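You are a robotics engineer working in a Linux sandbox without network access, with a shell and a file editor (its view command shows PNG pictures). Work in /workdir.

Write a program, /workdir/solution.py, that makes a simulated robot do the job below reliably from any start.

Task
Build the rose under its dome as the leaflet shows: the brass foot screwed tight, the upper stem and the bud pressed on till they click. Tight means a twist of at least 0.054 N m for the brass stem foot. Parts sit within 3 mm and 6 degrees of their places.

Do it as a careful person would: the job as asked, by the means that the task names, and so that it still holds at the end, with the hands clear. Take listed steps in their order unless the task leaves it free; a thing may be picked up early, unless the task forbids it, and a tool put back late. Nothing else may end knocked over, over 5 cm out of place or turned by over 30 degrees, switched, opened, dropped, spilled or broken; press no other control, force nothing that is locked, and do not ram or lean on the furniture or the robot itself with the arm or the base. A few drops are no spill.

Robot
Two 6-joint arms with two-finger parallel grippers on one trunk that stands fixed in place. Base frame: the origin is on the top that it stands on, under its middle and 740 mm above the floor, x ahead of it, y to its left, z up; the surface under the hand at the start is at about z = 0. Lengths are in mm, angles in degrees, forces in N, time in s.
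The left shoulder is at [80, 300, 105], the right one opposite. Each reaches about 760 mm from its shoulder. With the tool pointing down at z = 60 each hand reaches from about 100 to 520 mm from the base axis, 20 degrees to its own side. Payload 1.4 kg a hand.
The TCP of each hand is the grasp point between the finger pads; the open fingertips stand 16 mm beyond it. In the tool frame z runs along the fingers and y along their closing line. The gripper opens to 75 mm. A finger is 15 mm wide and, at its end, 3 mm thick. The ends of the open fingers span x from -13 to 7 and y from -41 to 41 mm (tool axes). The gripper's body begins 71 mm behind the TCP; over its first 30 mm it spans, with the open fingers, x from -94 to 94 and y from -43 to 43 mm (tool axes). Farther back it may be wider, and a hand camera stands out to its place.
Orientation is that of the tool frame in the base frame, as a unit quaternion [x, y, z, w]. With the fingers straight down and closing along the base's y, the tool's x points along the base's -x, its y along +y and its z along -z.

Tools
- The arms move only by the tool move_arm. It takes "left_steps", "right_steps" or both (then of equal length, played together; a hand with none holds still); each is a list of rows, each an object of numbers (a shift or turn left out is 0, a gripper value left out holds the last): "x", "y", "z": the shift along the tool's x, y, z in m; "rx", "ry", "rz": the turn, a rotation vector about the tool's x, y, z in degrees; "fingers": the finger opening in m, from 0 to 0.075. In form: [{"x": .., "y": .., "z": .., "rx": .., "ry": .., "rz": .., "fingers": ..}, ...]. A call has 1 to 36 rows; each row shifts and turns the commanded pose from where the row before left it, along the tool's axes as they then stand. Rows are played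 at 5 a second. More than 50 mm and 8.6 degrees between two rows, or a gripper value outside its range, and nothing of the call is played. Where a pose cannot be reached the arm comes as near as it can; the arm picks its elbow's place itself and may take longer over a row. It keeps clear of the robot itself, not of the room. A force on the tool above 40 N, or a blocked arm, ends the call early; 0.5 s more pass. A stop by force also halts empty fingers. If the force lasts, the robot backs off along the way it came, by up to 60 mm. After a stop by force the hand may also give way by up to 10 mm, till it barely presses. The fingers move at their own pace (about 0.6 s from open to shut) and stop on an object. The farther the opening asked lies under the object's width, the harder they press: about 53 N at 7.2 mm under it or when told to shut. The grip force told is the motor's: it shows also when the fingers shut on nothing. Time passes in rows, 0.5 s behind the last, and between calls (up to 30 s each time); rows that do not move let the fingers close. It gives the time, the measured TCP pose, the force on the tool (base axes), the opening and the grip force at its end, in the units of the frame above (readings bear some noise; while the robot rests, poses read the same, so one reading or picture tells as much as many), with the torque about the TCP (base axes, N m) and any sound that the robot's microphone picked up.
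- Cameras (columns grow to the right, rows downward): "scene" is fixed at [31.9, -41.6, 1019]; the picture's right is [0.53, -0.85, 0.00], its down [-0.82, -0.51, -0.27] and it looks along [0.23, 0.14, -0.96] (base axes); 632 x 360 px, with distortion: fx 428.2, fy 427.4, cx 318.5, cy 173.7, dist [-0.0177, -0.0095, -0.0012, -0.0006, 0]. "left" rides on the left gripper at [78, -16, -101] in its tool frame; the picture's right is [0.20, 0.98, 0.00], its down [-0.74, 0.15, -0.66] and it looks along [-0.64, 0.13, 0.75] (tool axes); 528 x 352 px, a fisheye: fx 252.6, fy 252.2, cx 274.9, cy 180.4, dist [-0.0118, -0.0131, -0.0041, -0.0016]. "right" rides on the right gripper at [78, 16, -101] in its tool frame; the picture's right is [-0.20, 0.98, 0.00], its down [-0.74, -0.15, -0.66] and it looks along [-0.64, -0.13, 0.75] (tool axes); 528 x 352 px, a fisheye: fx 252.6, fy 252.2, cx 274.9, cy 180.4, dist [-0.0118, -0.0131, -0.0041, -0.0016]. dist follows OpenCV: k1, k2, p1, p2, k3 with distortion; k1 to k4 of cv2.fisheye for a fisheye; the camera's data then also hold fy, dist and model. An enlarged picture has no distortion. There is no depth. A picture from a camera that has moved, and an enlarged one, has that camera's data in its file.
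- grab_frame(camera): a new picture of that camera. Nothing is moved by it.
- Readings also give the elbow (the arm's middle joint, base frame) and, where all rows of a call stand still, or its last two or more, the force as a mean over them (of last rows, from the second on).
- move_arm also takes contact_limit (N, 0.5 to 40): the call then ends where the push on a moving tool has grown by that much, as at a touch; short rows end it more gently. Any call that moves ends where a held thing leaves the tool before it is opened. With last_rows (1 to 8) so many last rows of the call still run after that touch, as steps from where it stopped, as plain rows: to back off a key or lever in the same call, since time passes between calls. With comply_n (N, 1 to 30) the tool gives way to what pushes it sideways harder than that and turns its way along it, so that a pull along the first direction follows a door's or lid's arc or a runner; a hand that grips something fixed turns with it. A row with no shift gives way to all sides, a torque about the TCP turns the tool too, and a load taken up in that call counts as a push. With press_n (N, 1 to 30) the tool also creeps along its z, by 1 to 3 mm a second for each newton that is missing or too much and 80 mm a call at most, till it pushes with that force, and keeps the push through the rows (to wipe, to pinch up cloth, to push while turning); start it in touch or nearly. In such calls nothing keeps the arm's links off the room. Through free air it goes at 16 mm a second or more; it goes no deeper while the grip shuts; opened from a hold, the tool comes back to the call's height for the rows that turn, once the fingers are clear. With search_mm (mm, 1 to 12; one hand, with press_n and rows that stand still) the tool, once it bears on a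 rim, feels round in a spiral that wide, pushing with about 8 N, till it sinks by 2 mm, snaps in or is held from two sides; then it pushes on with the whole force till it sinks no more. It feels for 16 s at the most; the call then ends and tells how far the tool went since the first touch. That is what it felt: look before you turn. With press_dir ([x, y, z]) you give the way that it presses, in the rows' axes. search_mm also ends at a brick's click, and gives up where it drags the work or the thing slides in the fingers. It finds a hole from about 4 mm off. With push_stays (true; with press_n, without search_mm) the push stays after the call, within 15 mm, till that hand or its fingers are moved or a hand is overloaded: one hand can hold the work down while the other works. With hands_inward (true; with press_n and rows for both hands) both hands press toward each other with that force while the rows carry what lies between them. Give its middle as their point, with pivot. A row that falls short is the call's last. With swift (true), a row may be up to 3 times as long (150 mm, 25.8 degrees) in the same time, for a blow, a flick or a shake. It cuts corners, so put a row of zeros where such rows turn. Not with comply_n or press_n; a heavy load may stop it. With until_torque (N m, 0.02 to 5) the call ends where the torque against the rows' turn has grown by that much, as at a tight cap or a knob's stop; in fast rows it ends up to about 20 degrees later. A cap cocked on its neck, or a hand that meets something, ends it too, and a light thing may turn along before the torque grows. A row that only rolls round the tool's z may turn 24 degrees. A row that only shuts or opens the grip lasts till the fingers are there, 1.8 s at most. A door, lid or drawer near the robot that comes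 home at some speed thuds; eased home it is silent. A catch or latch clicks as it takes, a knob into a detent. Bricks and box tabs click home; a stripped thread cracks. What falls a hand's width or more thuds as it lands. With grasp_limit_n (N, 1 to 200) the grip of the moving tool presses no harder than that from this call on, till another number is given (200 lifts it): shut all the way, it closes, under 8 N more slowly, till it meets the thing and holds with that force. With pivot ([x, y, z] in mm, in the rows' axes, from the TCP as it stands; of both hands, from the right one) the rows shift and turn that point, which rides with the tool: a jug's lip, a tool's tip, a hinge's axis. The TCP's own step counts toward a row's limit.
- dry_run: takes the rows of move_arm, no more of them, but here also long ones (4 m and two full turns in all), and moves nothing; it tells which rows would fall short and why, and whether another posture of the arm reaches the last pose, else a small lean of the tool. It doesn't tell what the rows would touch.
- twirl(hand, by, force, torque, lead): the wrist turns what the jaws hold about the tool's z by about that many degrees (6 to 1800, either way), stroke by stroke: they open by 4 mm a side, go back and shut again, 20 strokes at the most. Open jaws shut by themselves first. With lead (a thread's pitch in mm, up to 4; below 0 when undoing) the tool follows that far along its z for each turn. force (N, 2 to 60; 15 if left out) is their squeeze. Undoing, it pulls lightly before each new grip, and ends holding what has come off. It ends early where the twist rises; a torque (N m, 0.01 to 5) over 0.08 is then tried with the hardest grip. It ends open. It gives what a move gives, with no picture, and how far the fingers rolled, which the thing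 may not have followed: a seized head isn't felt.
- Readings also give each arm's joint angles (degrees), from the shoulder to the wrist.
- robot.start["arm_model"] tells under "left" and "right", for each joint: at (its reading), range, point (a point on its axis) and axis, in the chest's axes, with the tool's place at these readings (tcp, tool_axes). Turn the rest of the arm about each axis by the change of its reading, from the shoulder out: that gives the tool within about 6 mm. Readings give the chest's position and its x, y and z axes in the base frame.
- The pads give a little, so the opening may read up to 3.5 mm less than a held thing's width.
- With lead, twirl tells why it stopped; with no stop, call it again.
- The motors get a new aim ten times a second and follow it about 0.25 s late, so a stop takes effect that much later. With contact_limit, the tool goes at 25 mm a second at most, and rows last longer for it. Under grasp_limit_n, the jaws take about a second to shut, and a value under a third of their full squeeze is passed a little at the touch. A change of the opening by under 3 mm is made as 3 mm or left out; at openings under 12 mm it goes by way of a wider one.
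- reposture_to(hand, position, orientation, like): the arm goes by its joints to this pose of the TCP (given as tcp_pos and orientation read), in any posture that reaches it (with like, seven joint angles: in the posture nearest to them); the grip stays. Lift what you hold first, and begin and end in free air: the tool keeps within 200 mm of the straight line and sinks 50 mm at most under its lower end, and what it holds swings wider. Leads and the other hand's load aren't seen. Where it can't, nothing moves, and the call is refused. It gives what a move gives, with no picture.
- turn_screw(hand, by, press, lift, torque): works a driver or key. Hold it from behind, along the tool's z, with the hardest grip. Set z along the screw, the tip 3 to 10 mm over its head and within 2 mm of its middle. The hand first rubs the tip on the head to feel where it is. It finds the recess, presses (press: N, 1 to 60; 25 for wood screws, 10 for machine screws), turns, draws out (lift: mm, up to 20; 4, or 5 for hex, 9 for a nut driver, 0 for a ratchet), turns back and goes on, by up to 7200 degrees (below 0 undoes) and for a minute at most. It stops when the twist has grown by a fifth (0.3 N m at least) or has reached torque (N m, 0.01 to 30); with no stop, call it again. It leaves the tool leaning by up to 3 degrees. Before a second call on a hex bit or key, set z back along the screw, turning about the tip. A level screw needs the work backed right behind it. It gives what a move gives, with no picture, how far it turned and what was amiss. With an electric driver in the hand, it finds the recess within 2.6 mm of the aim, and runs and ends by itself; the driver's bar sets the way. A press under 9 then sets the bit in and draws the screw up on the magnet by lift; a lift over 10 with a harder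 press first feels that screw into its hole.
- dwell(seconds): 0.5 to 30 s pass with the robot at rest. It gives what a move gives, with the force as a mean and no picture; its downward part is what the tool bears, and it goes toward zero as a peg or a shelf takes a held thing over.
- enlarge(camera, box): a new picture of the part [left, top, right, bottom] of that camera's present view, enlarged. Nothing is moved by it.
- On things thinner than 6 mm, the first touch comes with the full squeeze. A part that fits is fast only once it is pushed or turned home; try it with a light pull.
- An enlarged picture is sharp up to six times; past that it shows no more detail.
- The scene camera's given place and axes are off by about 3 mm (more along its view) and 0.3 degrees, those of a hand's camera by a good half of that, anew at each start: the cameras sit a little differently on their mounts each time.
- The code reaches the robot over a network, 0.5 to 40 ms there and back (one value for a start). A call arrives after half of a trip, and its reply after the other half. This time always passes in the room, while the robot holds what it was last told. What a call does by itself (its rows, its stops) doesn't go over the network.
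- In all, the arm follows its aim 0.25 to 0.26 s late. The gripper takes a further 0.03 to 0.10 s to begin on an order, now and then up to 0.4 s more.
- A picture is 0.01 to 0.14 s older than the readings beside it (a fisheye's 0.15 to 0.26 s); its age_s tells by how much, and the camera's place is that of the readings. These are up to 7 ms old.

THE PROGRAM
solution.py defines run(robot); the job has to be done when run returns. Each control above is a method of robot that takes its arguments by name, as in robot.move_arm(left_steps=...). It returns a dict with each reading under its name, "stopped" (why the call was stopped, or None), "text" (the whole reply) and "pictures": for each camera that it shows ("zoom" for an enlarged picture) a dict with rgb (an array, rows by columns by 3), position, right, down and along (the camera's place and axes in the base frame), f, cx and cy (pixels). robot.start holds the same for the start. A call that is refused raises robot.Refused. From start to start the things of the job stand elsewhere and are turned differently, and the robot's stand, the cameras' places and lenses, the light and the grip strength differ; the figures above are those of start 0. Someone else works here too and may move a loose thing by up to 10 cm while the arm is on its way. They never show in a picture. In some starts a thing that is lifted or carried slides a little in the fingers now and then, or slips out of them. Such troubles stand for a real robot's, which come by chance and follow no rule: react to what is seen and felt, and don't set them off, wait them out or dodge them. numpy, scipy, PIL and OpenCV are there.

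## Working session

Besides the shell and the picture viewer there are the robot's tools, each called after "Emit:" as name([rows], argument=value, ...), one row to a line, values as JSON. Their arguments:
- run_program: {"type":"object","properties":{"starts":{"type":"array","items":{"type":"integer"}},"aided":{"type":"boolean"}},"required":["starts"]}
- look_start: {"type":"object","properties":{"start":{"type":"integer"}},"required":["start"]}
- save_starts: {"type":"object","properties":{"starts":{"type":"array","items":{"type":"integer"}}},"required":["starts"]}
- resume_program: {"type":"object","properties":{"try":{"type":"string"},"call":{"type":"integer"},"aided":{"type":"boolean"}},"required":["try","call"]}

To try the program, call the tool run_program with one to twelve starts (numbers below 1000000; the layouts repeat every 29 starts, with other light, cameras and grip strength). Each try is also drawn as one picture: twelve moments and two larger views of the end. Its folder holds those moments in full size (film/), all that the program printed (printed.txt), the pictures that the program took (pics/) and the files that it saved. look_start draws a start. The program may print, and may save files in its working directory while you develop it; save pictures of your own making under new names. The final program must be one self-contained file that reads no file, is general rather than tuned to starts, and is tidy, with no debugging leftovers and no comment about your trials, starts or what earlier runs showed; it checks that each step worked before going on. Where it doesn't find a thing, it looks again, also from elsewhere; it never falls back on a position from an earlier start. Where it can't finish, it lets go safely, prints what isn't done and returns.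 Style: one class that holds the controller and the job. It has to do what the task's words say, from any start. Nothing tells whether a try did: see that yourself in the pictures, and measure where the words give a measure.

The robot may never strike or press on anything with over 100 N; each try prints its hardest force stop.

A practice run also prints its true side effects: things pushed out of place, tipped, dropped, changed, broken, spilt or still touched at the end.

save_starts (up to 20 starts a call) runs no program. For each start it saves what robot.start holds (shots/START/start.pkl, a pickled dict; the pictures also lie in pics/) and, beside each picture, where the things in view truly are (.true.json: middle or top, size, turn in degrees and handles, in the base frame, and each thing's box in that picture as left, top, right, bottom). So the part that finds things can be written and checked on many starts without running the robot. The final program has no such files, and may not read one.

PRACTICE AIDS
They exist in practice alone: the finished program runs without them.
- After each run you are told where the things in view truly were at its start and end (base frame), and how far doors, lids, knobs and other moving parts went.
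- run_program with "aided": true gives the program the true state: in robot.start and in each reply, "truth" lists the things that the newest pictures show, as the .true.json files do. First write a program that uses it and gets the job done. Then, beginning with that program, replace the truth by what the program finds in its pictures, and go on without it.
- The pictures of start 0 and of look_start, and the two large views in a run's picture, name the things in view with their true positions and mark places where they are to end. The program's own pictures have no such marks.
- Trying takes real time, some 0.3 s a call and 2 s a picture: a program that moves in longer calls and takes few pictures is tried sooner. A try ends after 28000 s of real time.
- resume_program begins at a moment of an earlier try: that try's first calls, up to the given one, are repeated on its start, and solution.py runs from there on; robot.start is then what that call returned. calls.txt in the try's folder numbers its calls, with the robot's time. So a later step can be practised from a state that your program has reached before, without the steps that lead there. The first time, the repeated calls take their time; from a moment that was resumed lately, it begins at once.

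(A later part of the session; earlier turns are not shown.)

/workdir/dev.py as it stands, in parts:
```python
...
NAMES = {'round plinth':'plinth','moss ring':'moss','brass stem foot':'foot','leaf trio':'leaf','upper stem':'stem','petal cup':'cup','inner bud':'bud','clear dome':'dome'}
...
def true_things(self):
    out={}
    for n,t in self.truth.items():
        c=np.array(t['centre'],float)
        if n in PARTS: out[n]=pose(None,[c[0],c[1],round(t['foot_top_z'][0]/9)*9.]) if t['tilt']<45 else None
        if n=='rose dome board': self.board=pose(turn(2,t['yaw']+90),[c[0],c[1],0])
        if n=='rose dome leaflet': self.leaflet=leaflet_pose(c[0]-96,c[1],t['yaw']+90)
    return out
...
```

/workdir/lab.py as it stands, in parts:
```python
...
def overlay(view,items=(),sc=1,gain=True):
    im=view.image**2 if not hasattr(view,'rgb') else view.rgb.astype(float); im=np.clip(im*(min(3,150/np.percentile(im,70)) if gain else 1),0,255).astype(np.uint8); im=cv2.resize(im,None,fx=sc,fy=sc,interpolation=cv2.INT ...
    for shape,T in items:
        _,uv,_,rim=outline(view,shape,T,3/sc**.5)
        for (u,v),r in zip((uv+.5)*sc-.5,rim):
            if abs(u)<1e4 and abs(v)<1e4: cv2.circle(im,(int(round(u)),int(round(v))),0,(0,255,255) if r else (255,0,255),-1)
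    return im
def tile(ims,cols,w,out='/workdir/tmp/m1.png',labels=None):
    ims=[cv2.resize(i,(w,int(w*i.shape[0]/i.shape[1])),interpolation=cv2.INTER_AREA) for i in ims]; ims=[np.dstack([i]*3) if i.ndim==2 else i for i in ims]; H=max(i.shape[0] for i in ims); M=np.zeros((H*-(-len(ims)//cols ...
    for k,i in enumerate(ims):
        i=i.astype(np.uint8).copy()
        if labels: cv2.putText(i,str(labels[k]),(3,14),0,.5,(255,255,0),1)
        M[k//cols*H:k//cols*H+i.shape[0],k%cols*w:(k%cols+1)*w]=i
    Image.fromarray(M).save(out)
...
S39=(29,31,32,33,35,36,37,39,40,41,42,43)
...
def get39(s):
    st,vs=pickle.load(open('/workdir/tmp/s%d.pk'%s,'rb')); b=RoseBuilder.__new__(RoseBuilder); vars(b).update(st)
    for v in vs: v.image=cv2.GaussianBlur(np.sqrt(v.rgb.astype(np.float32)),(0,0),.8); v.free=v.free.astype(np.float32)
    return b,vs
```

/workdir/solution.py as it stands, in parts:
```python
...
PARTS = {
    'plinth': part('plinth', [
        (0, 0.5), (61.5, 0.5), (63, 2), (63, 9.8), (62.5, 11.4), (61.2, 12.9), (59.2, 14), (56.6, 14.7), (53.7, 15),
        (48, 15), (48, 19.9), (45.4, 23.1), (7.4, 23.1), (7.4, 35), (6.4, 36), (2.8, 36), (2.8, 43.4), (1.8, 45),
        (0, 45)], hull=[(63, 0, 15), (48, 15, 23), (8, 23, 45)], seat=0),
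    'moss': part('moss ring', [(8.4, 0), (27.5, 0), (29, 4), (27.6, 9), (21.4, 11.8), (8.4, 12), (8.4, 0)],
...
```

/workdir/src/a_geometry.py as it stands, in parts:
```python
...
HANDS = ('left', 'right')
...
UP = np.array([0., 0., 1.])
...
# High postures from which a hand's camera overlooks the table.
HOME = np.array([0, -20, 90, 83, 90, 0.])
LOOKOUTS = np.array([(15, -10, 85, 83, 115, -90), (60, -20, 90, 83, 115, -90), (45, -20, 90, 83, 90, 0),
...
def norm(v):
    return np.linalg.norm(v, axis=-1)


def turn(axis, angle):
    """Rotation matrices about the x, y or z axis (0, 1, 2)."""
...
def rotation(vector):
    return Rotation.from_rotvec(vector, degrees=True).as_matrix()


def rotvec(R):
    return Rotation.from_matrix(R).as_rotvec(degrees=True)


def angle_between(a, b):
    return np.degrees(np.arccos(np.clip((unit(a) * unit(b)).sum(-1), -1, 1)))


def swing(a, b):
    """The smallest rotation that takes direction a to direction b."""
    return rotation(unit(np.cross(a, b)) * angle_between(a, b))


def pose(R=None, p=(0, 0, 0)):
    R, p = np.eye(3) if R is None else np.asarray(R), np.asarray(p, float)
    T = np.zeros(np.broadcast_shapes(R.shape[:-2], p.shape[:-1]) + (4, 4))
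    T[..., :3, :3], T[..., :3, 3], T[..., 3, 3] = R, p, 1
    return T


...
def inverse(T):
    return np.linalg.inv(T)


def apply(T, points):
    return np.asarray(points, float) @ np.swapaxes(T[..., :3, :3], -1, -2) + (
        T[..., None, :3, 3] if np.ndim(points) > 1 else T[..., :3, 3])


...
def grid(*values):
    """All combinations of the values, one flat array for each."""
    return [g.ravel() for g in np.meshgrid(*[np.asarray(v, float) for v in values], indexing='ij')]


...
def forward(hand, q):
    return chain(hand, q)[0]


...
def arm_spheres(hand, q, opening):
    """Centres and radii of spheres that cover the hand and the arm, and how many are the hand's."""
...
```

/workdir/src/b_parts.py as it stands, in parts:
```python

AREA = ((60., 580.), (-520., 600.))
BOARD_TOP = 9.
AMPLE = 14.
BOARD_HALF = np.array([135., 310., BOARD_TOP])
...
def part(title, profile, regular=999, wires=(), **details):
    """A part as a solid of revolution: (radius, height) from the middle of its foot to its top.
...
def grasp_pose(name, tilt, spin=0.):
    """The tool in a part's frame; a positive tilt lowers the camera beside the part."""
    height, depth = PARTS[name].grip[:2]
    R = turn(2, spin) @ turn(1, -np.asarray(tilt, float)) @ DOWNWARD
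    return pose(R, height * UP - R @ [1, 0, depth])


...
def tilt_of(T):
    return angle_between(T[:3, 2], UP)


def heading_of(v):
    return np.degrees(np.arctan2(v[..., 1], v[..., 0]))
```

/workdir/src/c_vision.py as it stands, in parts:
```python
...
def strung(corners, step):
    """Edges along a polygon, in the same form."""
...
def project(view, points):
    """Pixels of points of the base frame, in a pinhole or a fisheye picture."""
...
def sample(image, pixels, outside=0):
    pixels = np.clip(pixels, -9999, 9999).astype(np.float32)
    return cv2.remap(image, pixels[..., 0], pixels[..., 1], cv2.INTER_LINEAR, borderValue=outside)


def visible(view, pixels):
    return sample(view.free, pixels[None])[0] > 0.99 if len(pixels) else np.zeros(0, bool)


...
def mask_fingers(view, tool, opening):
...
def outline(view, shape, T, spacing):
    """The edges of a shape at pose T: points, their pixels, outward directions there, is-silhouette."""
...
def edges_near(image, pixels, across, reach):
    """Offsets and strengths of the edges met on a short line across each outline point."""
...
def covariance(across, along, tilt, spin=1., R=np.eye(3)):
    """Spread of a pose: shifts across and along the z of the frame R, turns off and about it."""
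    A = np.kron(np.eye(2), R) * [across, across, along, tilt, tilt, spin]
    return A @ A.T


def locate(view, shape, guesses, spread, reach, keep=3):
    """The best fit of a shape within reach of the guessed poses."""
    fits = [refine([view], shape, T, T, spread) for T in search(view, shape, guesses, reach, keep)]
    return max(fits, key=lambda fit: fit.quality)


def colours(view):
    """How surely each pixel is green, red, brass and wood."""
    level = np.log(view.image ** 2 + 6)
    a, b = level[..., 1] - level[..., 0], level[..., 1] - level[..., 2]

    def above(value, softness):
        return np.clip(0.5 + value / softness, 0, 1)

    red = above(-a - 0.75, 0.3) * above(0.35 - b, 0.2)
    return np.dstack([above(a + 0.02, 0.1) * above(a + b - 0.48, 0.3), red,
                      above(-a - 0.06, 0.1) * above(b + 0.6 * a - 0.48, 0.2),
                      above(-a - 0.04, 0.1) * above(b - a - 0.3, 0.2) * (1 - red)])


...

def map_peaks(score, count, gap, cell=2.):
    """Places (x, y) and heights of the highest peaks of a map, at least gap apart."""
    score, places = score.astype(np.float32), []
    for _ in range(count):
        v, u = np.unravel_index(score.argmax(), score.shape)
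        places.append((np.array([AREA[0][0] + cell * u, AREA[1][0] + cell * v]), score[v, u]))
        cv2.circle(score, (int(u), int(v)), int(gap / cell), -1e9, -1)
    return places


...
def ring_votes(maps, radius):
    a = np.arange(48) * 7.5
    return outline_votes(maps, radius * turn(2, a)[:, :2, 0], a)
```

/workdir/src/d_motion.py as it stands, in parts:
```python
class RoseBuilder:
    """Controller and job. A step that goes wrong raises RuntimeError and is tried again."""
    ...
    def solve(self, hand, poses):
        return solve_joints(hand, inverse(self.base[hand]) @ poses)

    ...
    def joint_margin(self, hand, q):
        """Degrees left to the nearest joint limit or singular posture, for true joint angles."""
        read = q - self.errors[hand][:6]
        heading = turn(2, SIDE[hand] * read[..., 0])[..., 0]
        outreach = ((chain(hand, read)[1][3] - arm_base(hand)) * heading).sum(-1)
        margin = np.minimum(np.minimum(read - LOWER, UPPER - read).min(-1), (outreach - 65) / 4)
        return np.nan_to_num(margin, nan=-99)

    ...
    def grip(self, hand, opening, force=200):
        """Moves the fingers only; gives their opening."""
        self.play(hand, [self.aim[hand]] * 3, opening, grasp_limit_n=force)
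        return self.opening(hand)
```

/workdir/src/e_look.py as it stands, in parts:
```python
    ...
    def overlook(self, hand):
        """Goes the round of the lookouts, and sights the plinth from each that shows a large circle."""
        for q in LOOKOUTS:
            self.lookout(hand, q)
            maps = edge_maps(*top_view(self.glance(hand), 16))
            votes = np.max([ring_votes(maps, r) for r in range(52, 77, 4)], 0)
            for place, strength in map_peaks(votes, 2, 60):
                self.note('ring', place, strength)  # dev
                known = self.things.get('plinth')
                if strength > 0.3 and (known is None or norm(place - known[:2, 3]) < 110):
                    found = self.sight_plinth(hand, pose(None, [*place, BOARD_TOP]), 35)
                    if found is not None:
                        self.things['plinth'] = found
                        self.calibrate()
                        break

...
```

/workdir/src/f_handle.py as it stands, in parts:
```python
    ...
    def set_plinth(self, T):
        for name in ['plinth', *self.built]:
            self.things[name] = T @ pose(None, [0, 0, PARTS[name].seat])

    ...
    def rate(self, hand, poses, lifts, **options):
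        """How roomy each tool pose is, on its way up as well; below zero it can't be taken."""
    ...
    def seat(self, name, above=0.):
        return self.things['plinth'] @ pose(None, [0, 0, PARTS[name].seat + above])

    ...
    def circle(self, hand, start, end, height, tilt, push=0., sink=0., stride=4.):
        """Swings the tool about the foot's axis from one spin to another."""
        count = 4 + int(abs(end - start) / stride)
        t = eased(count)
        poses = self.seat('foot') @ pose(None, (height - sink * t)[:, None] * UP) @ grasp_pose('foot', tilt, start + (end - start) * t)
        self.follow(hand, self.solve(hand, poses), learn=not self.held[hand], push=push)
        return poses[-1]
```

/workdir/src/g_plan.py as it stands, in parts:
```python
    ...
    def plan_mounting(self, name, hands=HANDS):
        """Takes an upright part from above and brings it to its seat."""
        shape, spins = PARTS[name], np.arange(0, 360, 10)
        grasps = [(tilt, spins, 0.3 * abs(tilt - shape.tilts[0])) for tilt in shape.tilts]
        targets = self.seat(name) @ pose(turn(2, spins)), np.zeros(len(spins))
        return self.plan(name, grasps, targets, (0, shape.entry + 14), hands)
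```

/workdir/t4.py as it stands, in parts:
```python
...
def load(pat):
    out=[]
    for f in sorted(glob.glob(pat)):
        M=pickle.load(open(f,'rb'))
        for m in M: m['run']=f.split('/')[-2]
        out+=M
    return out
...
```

```bash
cd /workdir; cat >> lab.py <<'E'
def truth_of(s):
    t={}
    for f in glob.glob('/workdir/shots/%d/pics/*.true.json'%s):
        d=json.load(open(f))
        for x in (d if isinstance(d,list) else d.get('things',d.get('truth',[]))): t[NAMES.get(x['name'],x['name'])]=x
    return t
def mock(s):
    """builder on a saved start, things from the truth, arms at HOME"""
    b=RoseBuilder(SimpleNamespace(start=pickle.load(open('/workdir/shots/%d/start.pkl'%s,'rb')))); b.truth=truth_of(s); b.true_things(); b.explored=True
    for n,t in b.truth.items():
        if n in PARTS:
            c=np.array(t['centre'],float); R=turn(2,t['yaw'])@turn(1,t['tilt']); b.things[n]=pose(R,c-R@[0,0,PARTS[n].middle])
    for h in HANDS: b.read[h]=HOME.copy(); b.readings[h+'_grip_width']=30
    return b
E
cat > tmp/a.py <<'E'
exec(open('/workdir/lab.py').read())
RoseBuilder.note=lambda *a,**k:None
PARTS['dome'].entry=150
ORDER=['moss','foot','leaf','stem','cup','bud','dome']
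for s in range(15):
    b=mock(s); out='%2d (%d,%d) '%(s,*b.things['plinth'][:2,3])
    for n in ORDER:
        sh=PARTS[n]; r=''
        for h in HANDS:
            ok=[t for t in sorted(sh.tilts) if b.rate(h,b.seat(n)@grasp_pose(n,t,np.arange(0,360,10.)),(0,sh.entry+14),opening=sh.grip[3],load=None,ignore=[n]).max()>3]
            r+=h[0]+(str(ok[0]) if ok else '-')
            if n=='foot':
                r+='[%d]'%(10*(b.rate(h,b.seat(n)@grasp_pose(n,0,np.arange(0,360,10.)),(0,),opening=30,load=None,ignore=[n])>3).sum())
        if n not in('foot','stem') and tilt_of(b.things[n])<45:
            p=b.plan_mounting(n); r+=' => '+('%s %s'%(p.hand[0],p.info.split()[1]) if p else 'NONE')
        out+=n+' '+r+' | '
        b.built.append(n); b.set_plinth(b.things['plinth'])
    print(out)
E
time python tmp/a.py
```

```text
 0 (214,5) moss l0r0 => l 0 | foot l0[160]r0[160] | leaf l0r0 => l 0 | stem l0r0 | cup l12r12 => l 12 | bud l12r12 => l 18 | dome l45r45 => r 53 | 
 1 (310,-64) moss l0r0 => r 0 | foot l0[130]r0[240] | leaf l12r0 => l 12 | stem l18r0 | cup l24r12 => r 18 | bud l24r12 => l 24 | dome l53r53 => r 53 | 
 2 (290,72) moss l0r0 => l 0 | foot l0[240]r0[150] | leaf l0r12 => l 0 | stem l0r18 | cup l12r18 => l 12 | bud l12r24 => l 18 | dome l45r53 => l 53 | 
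 3 (274,12) moss l0r0 => l 0 | foot l0[240]r0[240] | leaf l0r0 => l 6 | stem l6r12 | cup l12r18 => l 18 | bud l18r18 => l 18 | dome l53r53 => r 53 | 
 4 (310,-50) moss l0r0 => r 0 | foot l0[180]r0[240] | leaf l12r0 => l 12 | stem l18r6 | cup l18r12 => r 18 | bud l24r18 => l 24 | dome l53r53 => r 53 | 
 5 (295,-66) moss l0r0 => l 0 | foot l0[140]r0[240] | leaf l12r0 => l 12 | stem l18r0 | cup l18r12 => r 18 | bud l24r12 => l 24 | dome l53r45 => r 53 | 
 6 (262,-93) moss l0r0 => r 0 | foot l0[100]r0[150] | leaf l12r0 => l 12 | stem l18r0 | cup l24r12 => l 24 | bud l24r12 => r 18 | dome l53r53 => r 53 | 
 7 (310,-50) moss l0r0 => r 0 | foot l0[150]r0[200] | leaf l12r0 => NONE | stem l18r6 | cup l18r12 => r 18 | bud l24r18 => l 24 | dome l53r53 => r 53 | 
 8 (262,-2) moss l0r0 => l 0 | foot l0[240]r0[240] | leaf l0r0 => l 6 | stem l6r6 | cup l12r12 => l 18 | bud l18r18 => l 18 | dome l53r53 => r 53 | 
 9 (310,50) moss l0r0 => l 0 | foot l0[240]r0[180] | leaf l0r12 => l 6 | stem l6r18 | cup l12r18 => l 18 | bud l18r24 => l 18 | dome l53r53 => l 53 | 
10 (295,51) moss l0r0 => l 0 | foot l0[240]r0[240] | leaf l0r12 => l 6 | stem l0r12 | cup l12r18 => l 18 | bud l12r18 => l 18 | dome l45r53 => r 53 | 
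11 (394,18) moss l0r0 => l 0 | foot l0[120]r0[60] | leaf l12r- => l 12 | stem l18r18 | cup l18r24 => l 24 | bud l24r24 => l 24 | dome l53r61 => l 53 | 
12 (305,-32) moss l0r0 => l 0 | foot l0[240]r0[240] | leaf l12r0 => l 12 | stem l12r6 | cup l18r12 => r 18 | bud l18r18 | dome l53r53 => r 53 | 
13 (319,-140) moss l-r0 => r 0 | foot l-[0]r0[240] | leaf l-r0 => NONE | stem l-r0 | cup l-r12 => r 12 | bud l36r12 => r 24 | dome l69r45 => r 53 | 
14 (260,50) moss l0r0 => l 0 | foot l0[240]r0[230] | leaf l0r12 => l 0 | stem l0r12 | cup l12r18 => l 12 | bud l12r18 => l 18 | dome l45r53 => r 53 | 
real	0m10.286s
user	0m9.950s
sys	0m0.194s
```

```bash
cd /workdir; python - <<'E'
s=open('src/c_vision.py').read()
a=s.index("def colours(view):"); b=s.index("def map_peaks(")
s=s[:a]+'''def colours(image, free):
    """How surely each pixel is green, red and brass."""
    level = np.log(image ** 2 + 6)
    a, b = level[..., 1] - level[..., 0], level[..., 1] - level[..., 2]

    def above(value, softness):
        return np.clip(0.5 + value / softness, 0, 1)

    return np.array([above(a + 0.02, 0.1) * above(a + b - 0.48, 0.3), above(-a - 0.75, 0.3) * above(0.35 - b, 0.2),
                     above(-a - 0.06, 0.1) * above(b + 0.6 * a - 0.48, 0.2)]) * (free > 0.99)


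def map_points(height):
    x, y = np.meshgrid(np.arange(*AREA[0], CELL), np.arange(*AREA[1], CELL))
    return np.dstack([x, y, np.full(x.shape, height)])


def top_view(view, height):
    """The picture as a map of the level plane at that height (rows along y, columns along x), and its free part."""
    pixels = project(view, map_points(height))
    return sample(view.image, pixels), cv2.erode(sample(view.free, pixels), np.ones((3, 3)))


def fused(views, height, paint):
    """The mean of the maps that paint makes of the pictures' top views; near and steep views count most."""
    total, seen = 0, 0.01
    for view in views:
        image, free = top_view(view, height)
        ray = view.pose[:3, 3] - map_points(height)
        weight = (free > 0.99) * (300 * np.maximum(ray[..., 2], 0) / norm(ray) ** 2) ** 2
        total, seen = total + paint(image, free) * weight, seen + weight
    return (total / seen).astype(np.float32)


'''+s[b:]
a=s.index("def map_peaks(")
s=s[:a]+'''def map_peaks(score, count, gap):
    """Places (x, y) and heights of the highest peaks of a map, at least gap apart."""
    score, places = score.astype(np.float32), []
    for _ in range(count):
        v, u = np.unravel_index(score.argmax(), score.shape)
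        places.append((np.array([AREA[0][0] + CELL * u, AREA[1][0] + CELL * v]), score[v, u]))
        cv2.circle(score, (int(u), int(v)), int(gap / CELL), -1e9, -1)
    return places


def outline_votes(maps, corners):
    """Mean edge strength under a flat polygon, for each cell of the map as its origin."""
    points, tangents = strung(corners, 7)[:2]
    steps = np.round(points[:, :2] / CELL).astype(int)
    pad, (rows, columns) = abs(steps).max(), maps.shape[1:]
    padded = np.pad(maps, ((0, 0), (pad, pad), (pad, pad)))
    return sum(padded[round(a / 22.5) % 8, v:v + rows, u:u + columns]
               for (u, v), a in zip(steps + pad, heading_of(tangents) + 90)) / len(steps)


def best_placing(maps, corners, yaws, allowed=1):
    """The level pose at which a polygon lies best on the edges of a map, and how well."""
    found = [(*map_peaks(outline_votes(maps, corners @ turn(2, yaw).T) * allowed, 1, 0)[0], yaw) for yaw in yaws]
    place, strength, yaw = max(found, key=lambda item: item[1])
    return pose(turn(2, yaw), [*place, 0]), strength


def ring(radius, height=0., count=48):
    """Corners of a level circle; the last is the first again."""
    return radius * turn(2, np.linspace(0, 360, count + 1))[:, :, 0] + height * UP
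'''
open('src/c_vision.py','w').write(s)
s=open('src/a_geometry.py').read()
s=s.replace("AREA = ((60., 580.), (-520., 600.))\n","AREA = ((60., 580.), (-520., 600.))\nCELL = 2.\n")
open('src/a_geometry.py','w').write(s)
s=open('src/b_parts.py').read()
s=s.replace("AREA = ((60., 580.), (-520., 600.))\n","AREA = ((60., 580.), (-520., 600.))\nCELL = 2.\n")
open('src/b_parts.py','w').write(s)
s=open('src/e_look.py').read()
s=s.replace("ring_votes(maps, r)","outline_votes(maps, ring(r))")
open('src/e_look.py','w').write(s)
E
grep -n "CELL =" src/*.py
cat > tmp/a.py <<'E'
exec(open('/workdir/lab.py').read())
ims=[]
for s in S39:
    b,vs=get39(s); t0=time.time()
    maps=fused(b.glances,BOARD_TOP,edge_maps)
    B,q=best_placing(maps,BOARD_HALF*[[1,1,0],[-1,1,0],[-1,-1,0],[1,-1,0],[1,1,0]],np.arange(-15,15.1,.75))
    m2=fused(b.glances,1,edge_maps)
    beyond=apply(inverse(B),map_points(0).reshape(-1,3))[:,0].reshape(maps.shape[1:])>BOARD_HALF[0]+10
    L,q2=best_placing(m2,np.array([[0,-210,0],[0,210,0.]]),np.arange(-9,9.1,.75),beyond)
    t=b.truth0; tb,tl=t['rose dome board'],t['rose dome leaflet']
    print(s,'board %.2f'%q,B[:2,3]-tb['centre'][:2],'%.1f'%(heading_of(B[:3,0])-tb['yaw']-90),'leaflet %.2f'%q2,L[:2,3]-tl['centre'][:2],'%.1f'%(heading_of(L[:3,0])-tl['yaw']-90),'%.1fs'%(time.time()-t0))
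    im=np.clip(m2[[0,4,2]].transpose(1,2,0)*350+40,0,255).astype(np.uint8).copy()
    for p in apply(L,[[0,-210,0],[0,210,0]]): cv2.circle(im,(int((p[0]-60)/2),int((p[1]+520)/2)),4,(255,255,255),1)
    ims.append(im)
tile(ims,6,260,labels=S39)
E
python tmp/a.py
```

```text
src/b_parts.py:4:CELL = 2.
29 board 0.48 [-1.  1.] -0.5 leaflet 0.65 [-95.   0.] 0.0 1.6s
31 board 0.49 [-2.  1.] -1.0 leaflet 0.67 [-96.   0.] 0.0 1.6s
32 board 0.48 [0. 0.] 0.8 leaflet 0.66 [-94.  -2.] 0.0 1.6s
33 board 0.55 [-2.  0.] 0.0 leaflet 0.53 [-95.   1.] 0.5 1.5s
35 board 0.49 [-2. -1.] 0.5 leaflet 0.65 [-96.  -2.] -0.5 1.6s
36 board 0.52 [ 0. -2.] 0.0 leaflet 0.72 [-93.   1.] 0.8 1.8s
37 board 0.51 [-2.  1.] -0.5 leaflet 0.69 [-96.   3.] 0.0 1.6s
39 board 0.54 [-1.  2.] -0.5 leaflet 0.60 [-96.   2.] 0.2 1.7s
40 board 0.47 [-2.  1.] -0.5 leaflet 0.69 [-96.   0.] 0.0 1.6s
41 board 0.52 [-3.  1.] 0.2 leaflet 0.57 [-95.   1.] 0.2 1.7s
42 board 0.53 [ 1. -2.] -0.8 leaflet 0.57 [-90.  -1.] 0.0 1.6s
43 board 0.52 [-2.  0.] 0.0 leaflet 0.67 [-95.   3.] 0.2 1.6s
```

View /workdir/tmp/m1.png

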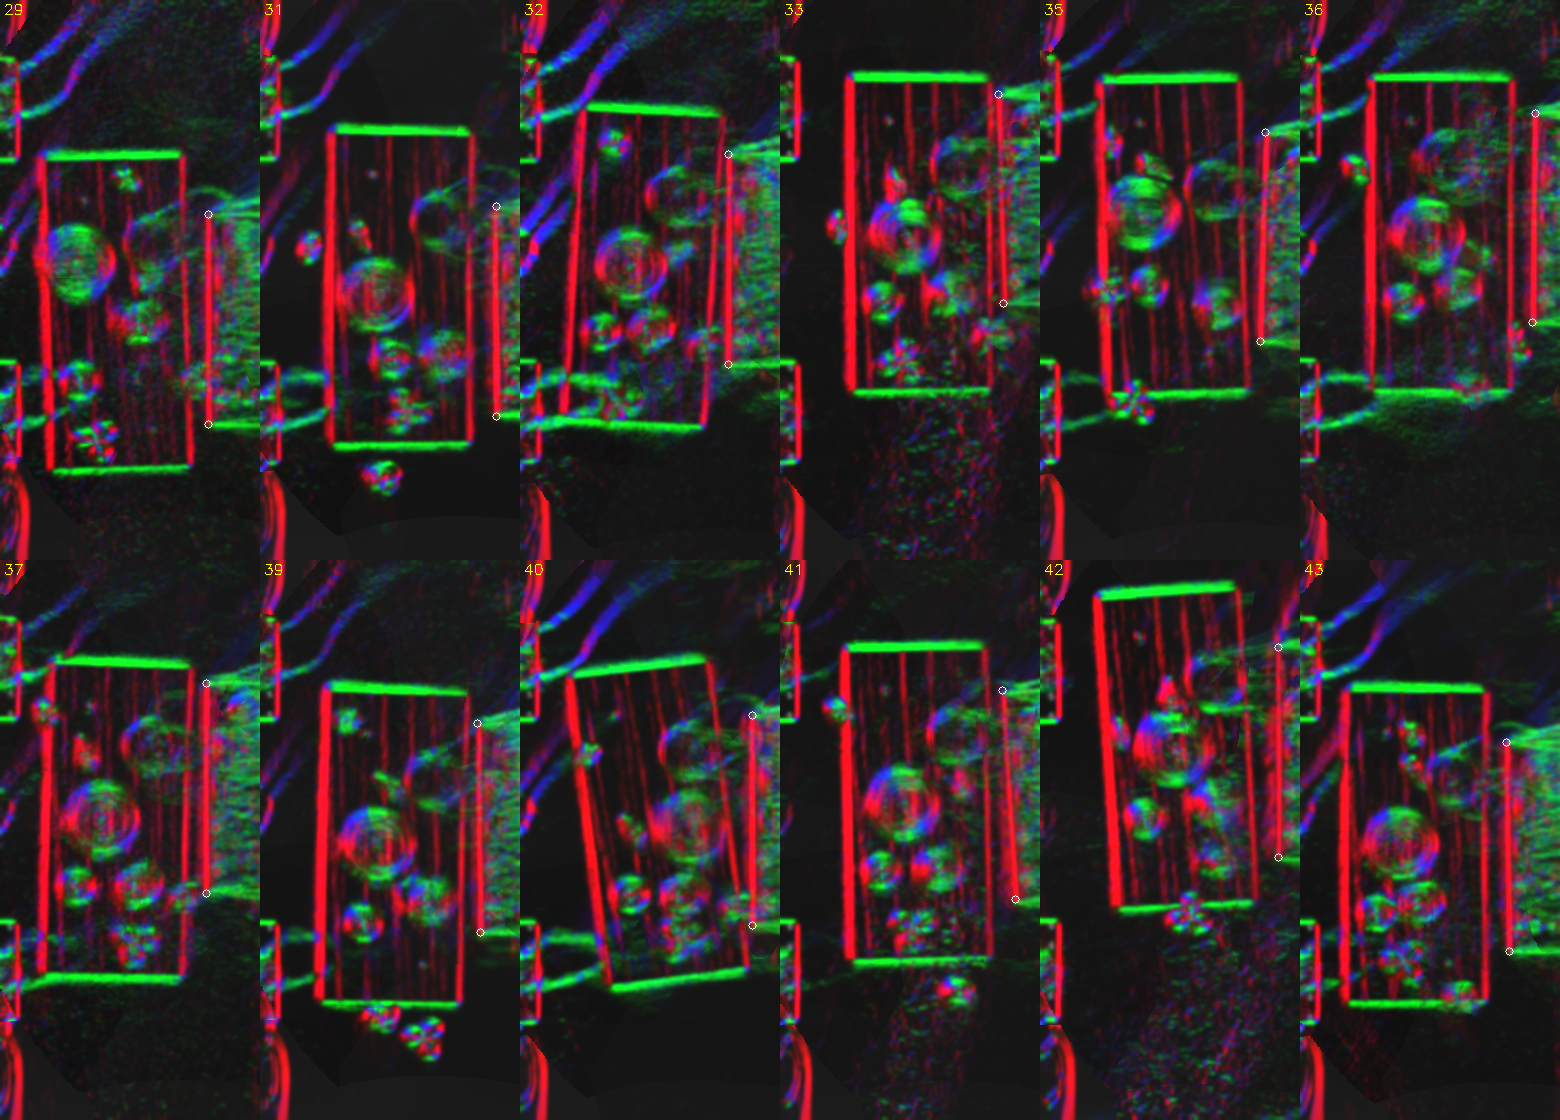

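```bash
cd /workdir; cat > tmp/a.py <<'E'
exec(open('/workdir/lab.py').read())
b=mock(0); b.things={}
P=[]
for s in range(15):
    t=truth_of(s)
    for n in('dome','plinth'):
        for dx,dy in((0,0),(-70,0),(50,0),(0,70),(0,-70)):
            for z in(9,185): P.append([t[n]['centre'][0]+dx,t[n]['centre'][1]+dy,z])
P=np.array(P,float); A=np.array(grid(np.arange(150,500,25),np.arange(-320,460,30),[10])).T
rng=np.random.default_rng(0); res=[]
lens={}
for h in HANDS:
    v=b.lens[h]; v.pose=b.mount[h]; mask_fingers(v,np.eye(4),30); lens[h]=v
Q=np.array(grid((-30,-20,-10,0),(-30,-20,-10,0),(70,80,90,100),(50,65,80),(90,105,120,135,150),(-105,-90,-75,-60,-45,-30))).T
ok=(b.joint_margin('left',Q)>5); Q=Q[ok]
for q in Q:
    r=[]
    for h in HANDS:
        v=lens[h]; v.pose=forward(h,q)@b.mount[h]; r+=[visible(v,project(v,P)).mean(),visible(v,project(v,A)).mean()]
    c,rad,n=arm_spheres('left',q,30); res.append([*q,*r,(c[:,1]-rad).min(),(c[:n,2]-rad[:n]).min(),(c[:,0]+rad).max(),forward('left',q)[2,3]])
res=np.array(res); sc=res[:,6]+res[:,8]+.3*(res[:,7]+res[:,9])
for ymin in (150,200,240):
    k=np.flatnonzero((res[:,10]>ymin)&(res[:,11]>230)); print(ymin); print(res[k[np.argsort(-sc[k])[:6]]])
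E
time python tmp/a.py
```

```text
150
[[  0.   -20.    80.    80.    90.   -60.     0.96   0.73   0.99   0.86 235.09 304.72 333.1  329.24]
 [  0.   -30.    80.    80.    90.   -60.     0.99   0.66   0.98   0.79 235.09 340.79 290.51 365.7 ]
 [  0.   -30.    90.    80.    90.   -45.     0.98   0.66   0.96   0.73 233.67 280.32 292.34 303.94]
 [  0.   -20.    90.    80.    90.   -45.     0.97   0.73   0.9    0.79 233.67 246.81 341.85 269.51]
 [  0.   -20.    70.    80.    90.   -75.     0.83   0.76   0.99   0.89 239.98 368.28 339.36 393.27]
 [-10.   -30.    90.    80.    90.   -60.     0.87   0.78   0.95   0.82 235.55 285.27 289.68 309.79]]
200
[[  0.   -20.    80.    80.    90.   -60.     0.96   0.73   0.99   0.86 235.09 304.72 333.1  329.24]
 [  0.   -30.    80.    80.    90.   -60.     0.99   0.66   0.98   0.79 235.09 340.79 290.51 365.7 ]
 [  0.   -30.    90.    80.    90.   -45.     0.98   0.66   0.96   0.73 233.67 280.32 292.34 303.94]
 [  0.   -20.    90.    80.    90.   -45.     0.97   0.73   0.9    0.79 233.67 246.81 341.85 269.51]
 [  0.   -20.    70.    80.    90.   -75.     0.83   0.76   0.99   0.89 239.98 368.28 339.36 393.27]
 [-10.   -30.    90.    80.    90.   -60.     0.87   0.78   0.95   0.82 235.55 285.27 289.68 309.79]]
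240
[[-10.   -20.    80.    80.    90.   -60.     0.86   0.66   0.93   0.71 242.79 304.72 330.76 329.24]
 [-10.   -20.    70.    80.    90.   -75.     0.73   0.73   0.92   0.74 242.79 368.28 327.81 393.27]
 [-10.   -20.    90.    80.    90.   -45.     0.82   0.64   0.85   0.62 242.79 246.81 339.37 269.51]
 [-10.   -10.    80.    80.    90.   -60.     0.69   0.71   0.88   0.74 250.51 262.57 381.75 285.97]
 [-10.   -20.    90.    80.    90.   -60.     0.66   0.84   0.79   0.87 242.79 250.66 337.97 274.06]
 [-10.   -10.    70.    80.    90.   -75.     0.61   0.77   0.85   0.74 250.51 323.38 373.8  347.97]]
real	0m4.908s
user	0m4.813s
sys	0m0.088s
```

```bash
cd /workdir; sed -i 's/^HOME = np.array(\[0, -20, 90, 83, 90, 0.\])/HOME = np.array([0, -22, 80, 80, 90, -55.])/' src/a_geometry.py; cat > tmp/a.py <<'E'
exec(open('/workdir/lab.py').read())
ims=[];lab=[]
for s in (29,33,36,40,41):
    b,vs=get39(s)
    for n in ('moss','foot','leaf','stem','cup','bud'):
        v=[v for v in vs if v.tag==n]
        if not v: ims+=[np.zeros((9,9,3))]*2; lab+=['','']; continue
        v=v[0]; c=colours(v.image,v.free); ims+=[overlay(v)[60:-60,60:-60],(c[[1,0,2]].transpose(1,2,0)*255)[60:-60,60:-60]]; lab+=['%d %s'%(s,n),'']
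tile(ims,12,160,labels=lab)
E
python tmp/a.py
```

```text
(no output)
```

View /workdir/tmp/m1.png

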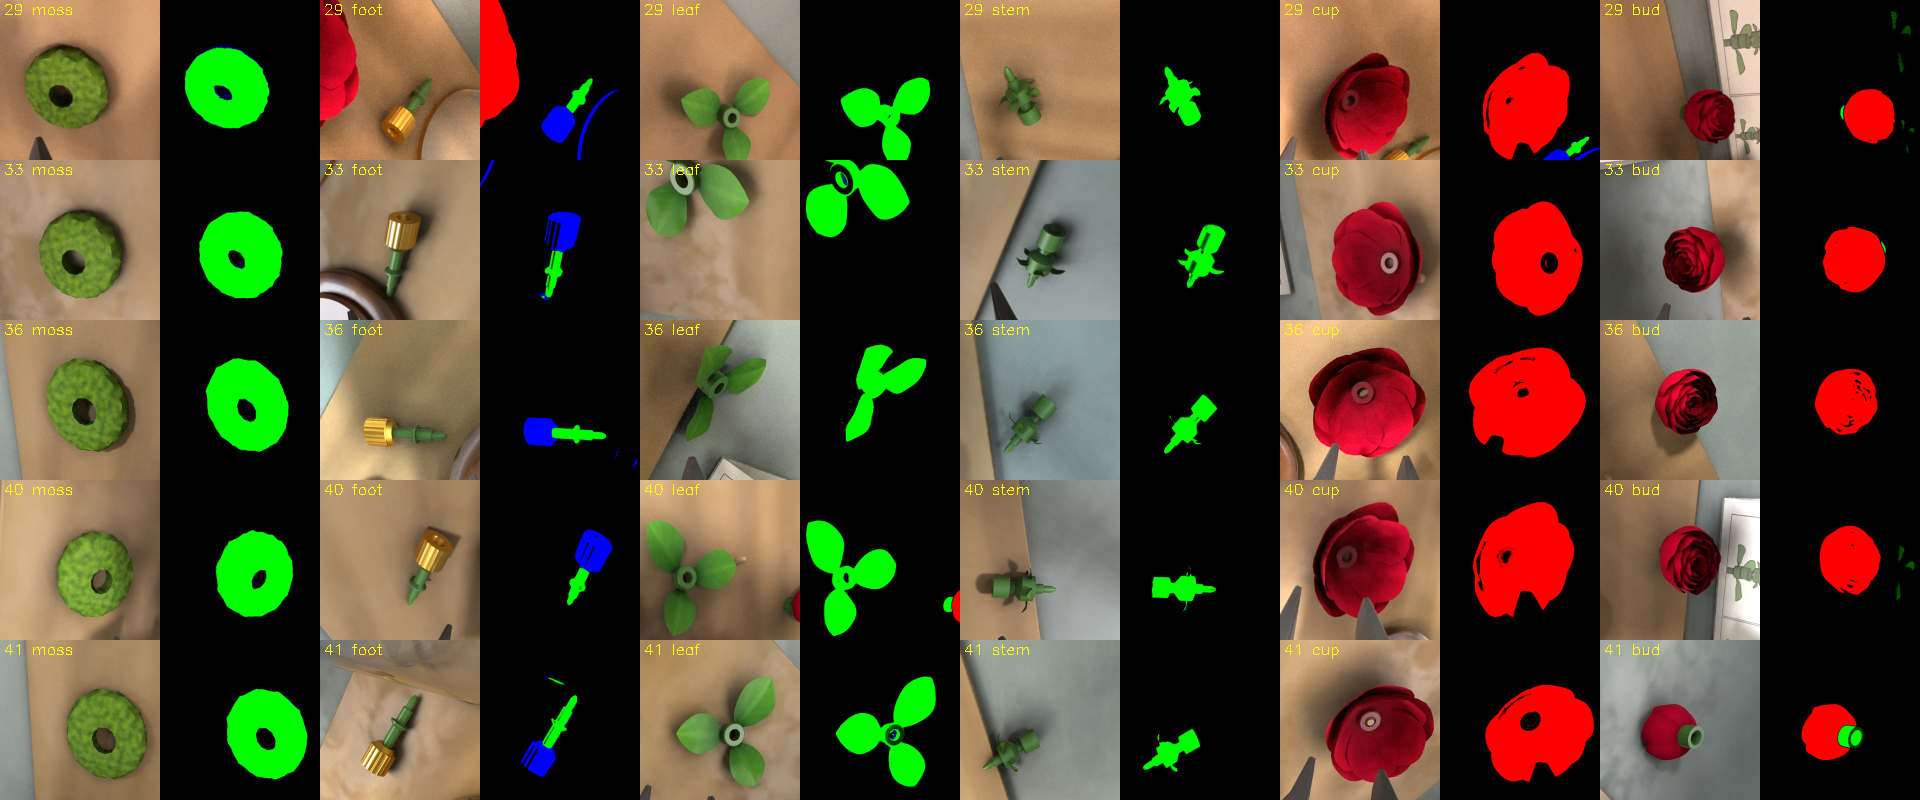

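```bash
cd /workdir; cat > tmp/a.py <<'E'
exec(open('/workdir/lab.py').read())
X=np.array([8.5,12,16,21,26,31,35,38.5]); Y=np.array([3,6.5,9.5,12.2,13,11.5,8.5,4.5]); Z=3+(X-8)*7/33
def mk(p):
    n=len(X); half=np.c_[X,p[:n],p[n:2*n]]; B=np.r_[half,[[p[-2],0,p[-1]]],half[::-1]*[1,-1,1]]
    return part('',PARTS['leaf'].profile,wires=[B@turn(2,a).T for a in(0,120,240)])
p=np.r_[Y,Z,41,10]; vs=[];Ts=[]
for s in S39:
    b,V=get39(s)
    for v in V:
        if v.tag=='leaf' and v.truth['leaf']['tilt']<10:
            t=v.truth['leaf']; c=t['centre']; T=pose(None,[c[0],c[1],9 if t['tilt']<2 else 5]); sh=mk(p)
            f=locate(v,sh,[T@pose(turn(2,a)) for a in range(0,120,6)],covariance(8,2,.3 if t['tilt']<2 else 5,8),14,6); print(s,'%.2f'%f.quality,f.pose[:3,3],'%.0f'%heading_of(f.pose[:3,0]),t['yaw'],'elev %.0f'%(90-angle_between(v.pose[:3,3]-T[:3,3],UP)))
            if t['tilt']<2: vs.append(v);Ts.append(f.pose)
for it,w in enumerate((4,3,3,2,2,1.5,1.5,1.2,1.2,1)):
    sh=mk(p); n=len(vs); H=np.zeros((6*n+len(p),)*2); g=np.zeros(len(H)); qs=[]
    for i,v in enumerate(vs):
        T=Ts[i]; mid=T[:3,3]; pts,px,ac,_=outline(v,sh,T,3); loc=apply(inverse(T),pts)
        sl=np.stack([((project(v,pts+.01*e)-px)*ac).sum(1)/.01 for e in np.eye(3)],1); J=np.zeros((len(px),len(H))); J[:,6*i:6*i+6]=np.c_[sl,np.radians(np.cross(pts-mid,sl))]
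        W=np.concatenate([np.c_[w_[:-1],w_[1:]] for w_ in sh.wires]); a,d=W[:,:3],W[:,3:]-W[:,:3]; t=np.clip(((loc[:,None]-a)*d).sum(-1)/(d*d).sum(-1),0,1); dist=norm(a+t[...,None]*d-loc[:,None]); k=dist.argmin(1); on=dist.min(1)<.01; t=t[np.arange(len(k)),k][:,None]
        for j in range(len(p)):
            W2=np.concatenate([np.c_[w_[:-1],w_[1:]] for w_ in mk(p+.01*np.eye(len(p))[j]).wires]); D=(W2-W)/.01; m=D[k,:3]*(1-t)+D[k,3:]*t
            J[:,6*n+j]=((m@T[:3,:3].T)*sl).sum(1)*on
        off,st=edges_near(v.image,px,ac,int(2.5*w+2)); m=st*np.exp(-.5*(off/w)**2); tot=m.sum(1); wt=tot/(tot+.15)*np.minimum(tot,1)/(1.5*max(w,1))**2*visible(v,px)
        H+=J.T@(J*wt[:,None]); g+=J.T@(wt*(m*off).sum(1)/(tot+1e-9)); F=inverse(covariance(8,.6,.3,10)); qs.append(m.max(1).mean())
        H[6*i:6*i+6,6*i:6*i+6]+=F; g[6*i:6*i+6]+=F@np.r_[0,0,9-T[2,3],rotvec(swing(T[:3,2],UP))]
    H[6*n:,6*n:]+=np.eye(len(p)); x=np.linalg.solve(H,g); p=p+x[6*n:]
    for i in range(n): Ts[i]=pose(rotation(x[6*i+3:6*i+6])@Ts[i][:3,:3],Ts[i][:3,3]+x[6*i:6*i+3])
print(np.array(qs)); print(np.c_[X,p[:8],p[8:16]],p[-2:]); print([T[2,3].round(1) for T in Ts])
tile([overlay(v,[(mk(p),T)]) for v,T in zip(vs,Ts)][:6],3,528)
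E
python tmp/a.py
```

```text
29 0.44 [252.79 360.35   8.21] 76 70.0 elev 54
31 0.44 [345.28 301.53  10.07] 5 -113.0 elev 61
32 0.42 [255.26 286.08   9.96] 111 117.0 elev 55
33 0.50 [333.87 146.56  10.98] 43 -74.0 elev 60
35 0.46 [245.73 283.7    4.94] 48 168.0 elev 78
37 0.43 [328.6  248.82   3.46] 93 -23.0 elev 54
39 0.39 [383.52 434.96   2.17] 74 70.0 elev 57
40 0.38 [375.36 234.38  10.05] 113 -7.0 elev 60
41 0.45 [319.55 217.9   10.17] 96 -148.0 elev 70
42 0.47 [355.14 191.69   2.18] 35 -87.0 elev 65
43 0.43 [267.38 282.19   8.93] 69 64.0 elev 59
[0.49 0.52 0.45 0.51 0.32 0.52 0.54 0.49]
[[ 8.5   4.13  4.27]
 [12.    6.79  4.28]
 [16.   10.03  6.08]
 [21.   12.21  7.58]
 [26.   12.85  8.88]
 [31.   11.44  9.77]
 [35.    8.75 10.68]
 [38.5   4.79 10.28]] [40.1  10.94]
[np.float64(8.8), np.float64(9.4), np.float64(9.4), np.float64(9.8), np.float64(8.0), np.float64(10.1), np.float64(9.0), np.float64(8.6)]
```

View /workdir/tmp/m1.png

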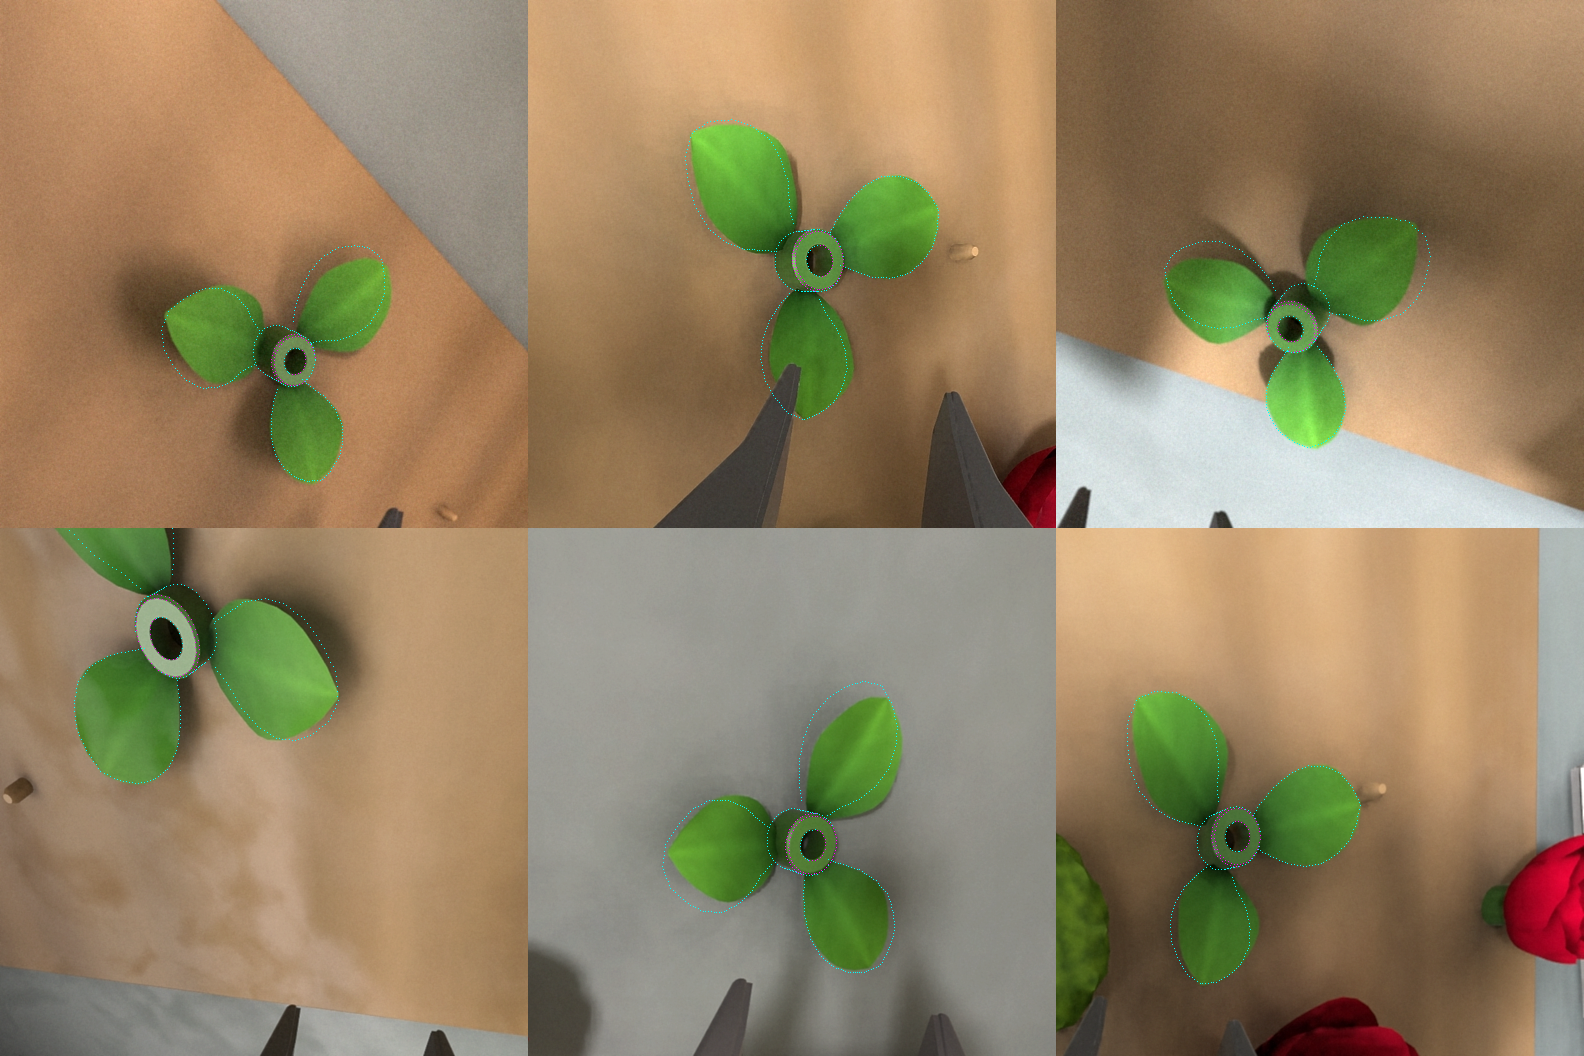

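```bash
cd /workdir; python - <<'E'
s=open('tmp/a.py').read()
s=s.replace("[[p[-2],0,p[-1]]]","[[p[16],0,p[17]]]").replace("wires=[B@turn(2,a).T for a in(0,120,240)])","wires=[(B*[1+p[21+k]/40,1+p[24+k]/13,1]+np.outer(B[:,0]-8,UP)*p[27+k]/33+np.outer(B[:,1],UP)*p[30+k]/13)@turn(2,120*k+3*p[18+k]).T for k in range(3)])")
s=s.replace("p=np.r_[Y,Z,41,10]","p=np.r_[Y,Z,41,10,np.zeros(15)]").replace("for a in range(0,120,6)],covariance(8,2,.3 if t['tilt']<2 else 5,8)","for a in [t['yaw']]],covariance(8,2,.3 if t['tilt']<2 else 5,.3)")
s=s.replace("(4,3,3,2,2,1.5,1.5,1.2,1.2,1)","(8,8,6,6,4,4,3,3,2,2,1.5,1.5,1.2,1.2,1)").replace("covariance(8,.6,.3,10)","covariance(8,.6,.3,.1 if it<6 else 2)").replace("p[-2:])","p[16:18],'\\n',p[18:].reshape(-1,3))")
open('tmp/a.py','w').write(s)
E
python tmp/a.py
```

```text
29 0.37 [253.47 360.42   7.28] 70 70.0 elev 54
31 0.37 [345.73 301.48   9.26] -113 -113.0 elev 61
32 0.27 [257.15 291.15   7.24] 117 117.0 elev 55
33 0.44 [333.76 146.52  11.13] -74 -74.0 elev 60
35 0.45 [245.7  283.77   4.82] 168 168.0 elev 78
37 0.36 [328.76 249.78   2.27] -23 -23.0 elev 54
39 0.24 [382.3  435.13   4.56] 70 70.0 elev 57
40 0.38 [375.32 234.39  10.13] -7 -7.0 elev 60
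41 0.42 [319.71 218.01   9.78] -148 -148.0 elev 70
42 0.42 [352.74 190.62  -1.23] -87 -87.0 elev 65
43 0.33 [269.02 282.07   6.23] 64 64.0 elev 59
[0.75 0.72 0.7  0.68 0.43 0.69 0.8  0.77]
[[ 8.5   4.2   5.3 ]
 [12.    7.58  7.17]
 [16.   10.47  8.92]
 [21.   12.24 10.34]
 [26.   12.23 10.69]
 [31.   10.78 10.51]
 [35.    8.32 10.72]
 [38.5   5.02  9.87]] [41.68  8.41] 
 [[-0.14 -0.08 -0.07]
 [-1.34 -1.24 -1.28]
 [ 0.15  0.13  0.06]
 [ 2.77  2.47  2.38]
 [-0.18 -0.16  0.4 ]]
[np.float64(8.7), np.float64(9.3), np.float64(8.5), np.float64(9.4), np.float64(8.3), np.float64(10.3), np.float64(10.0), np.float64(8.9)]
```

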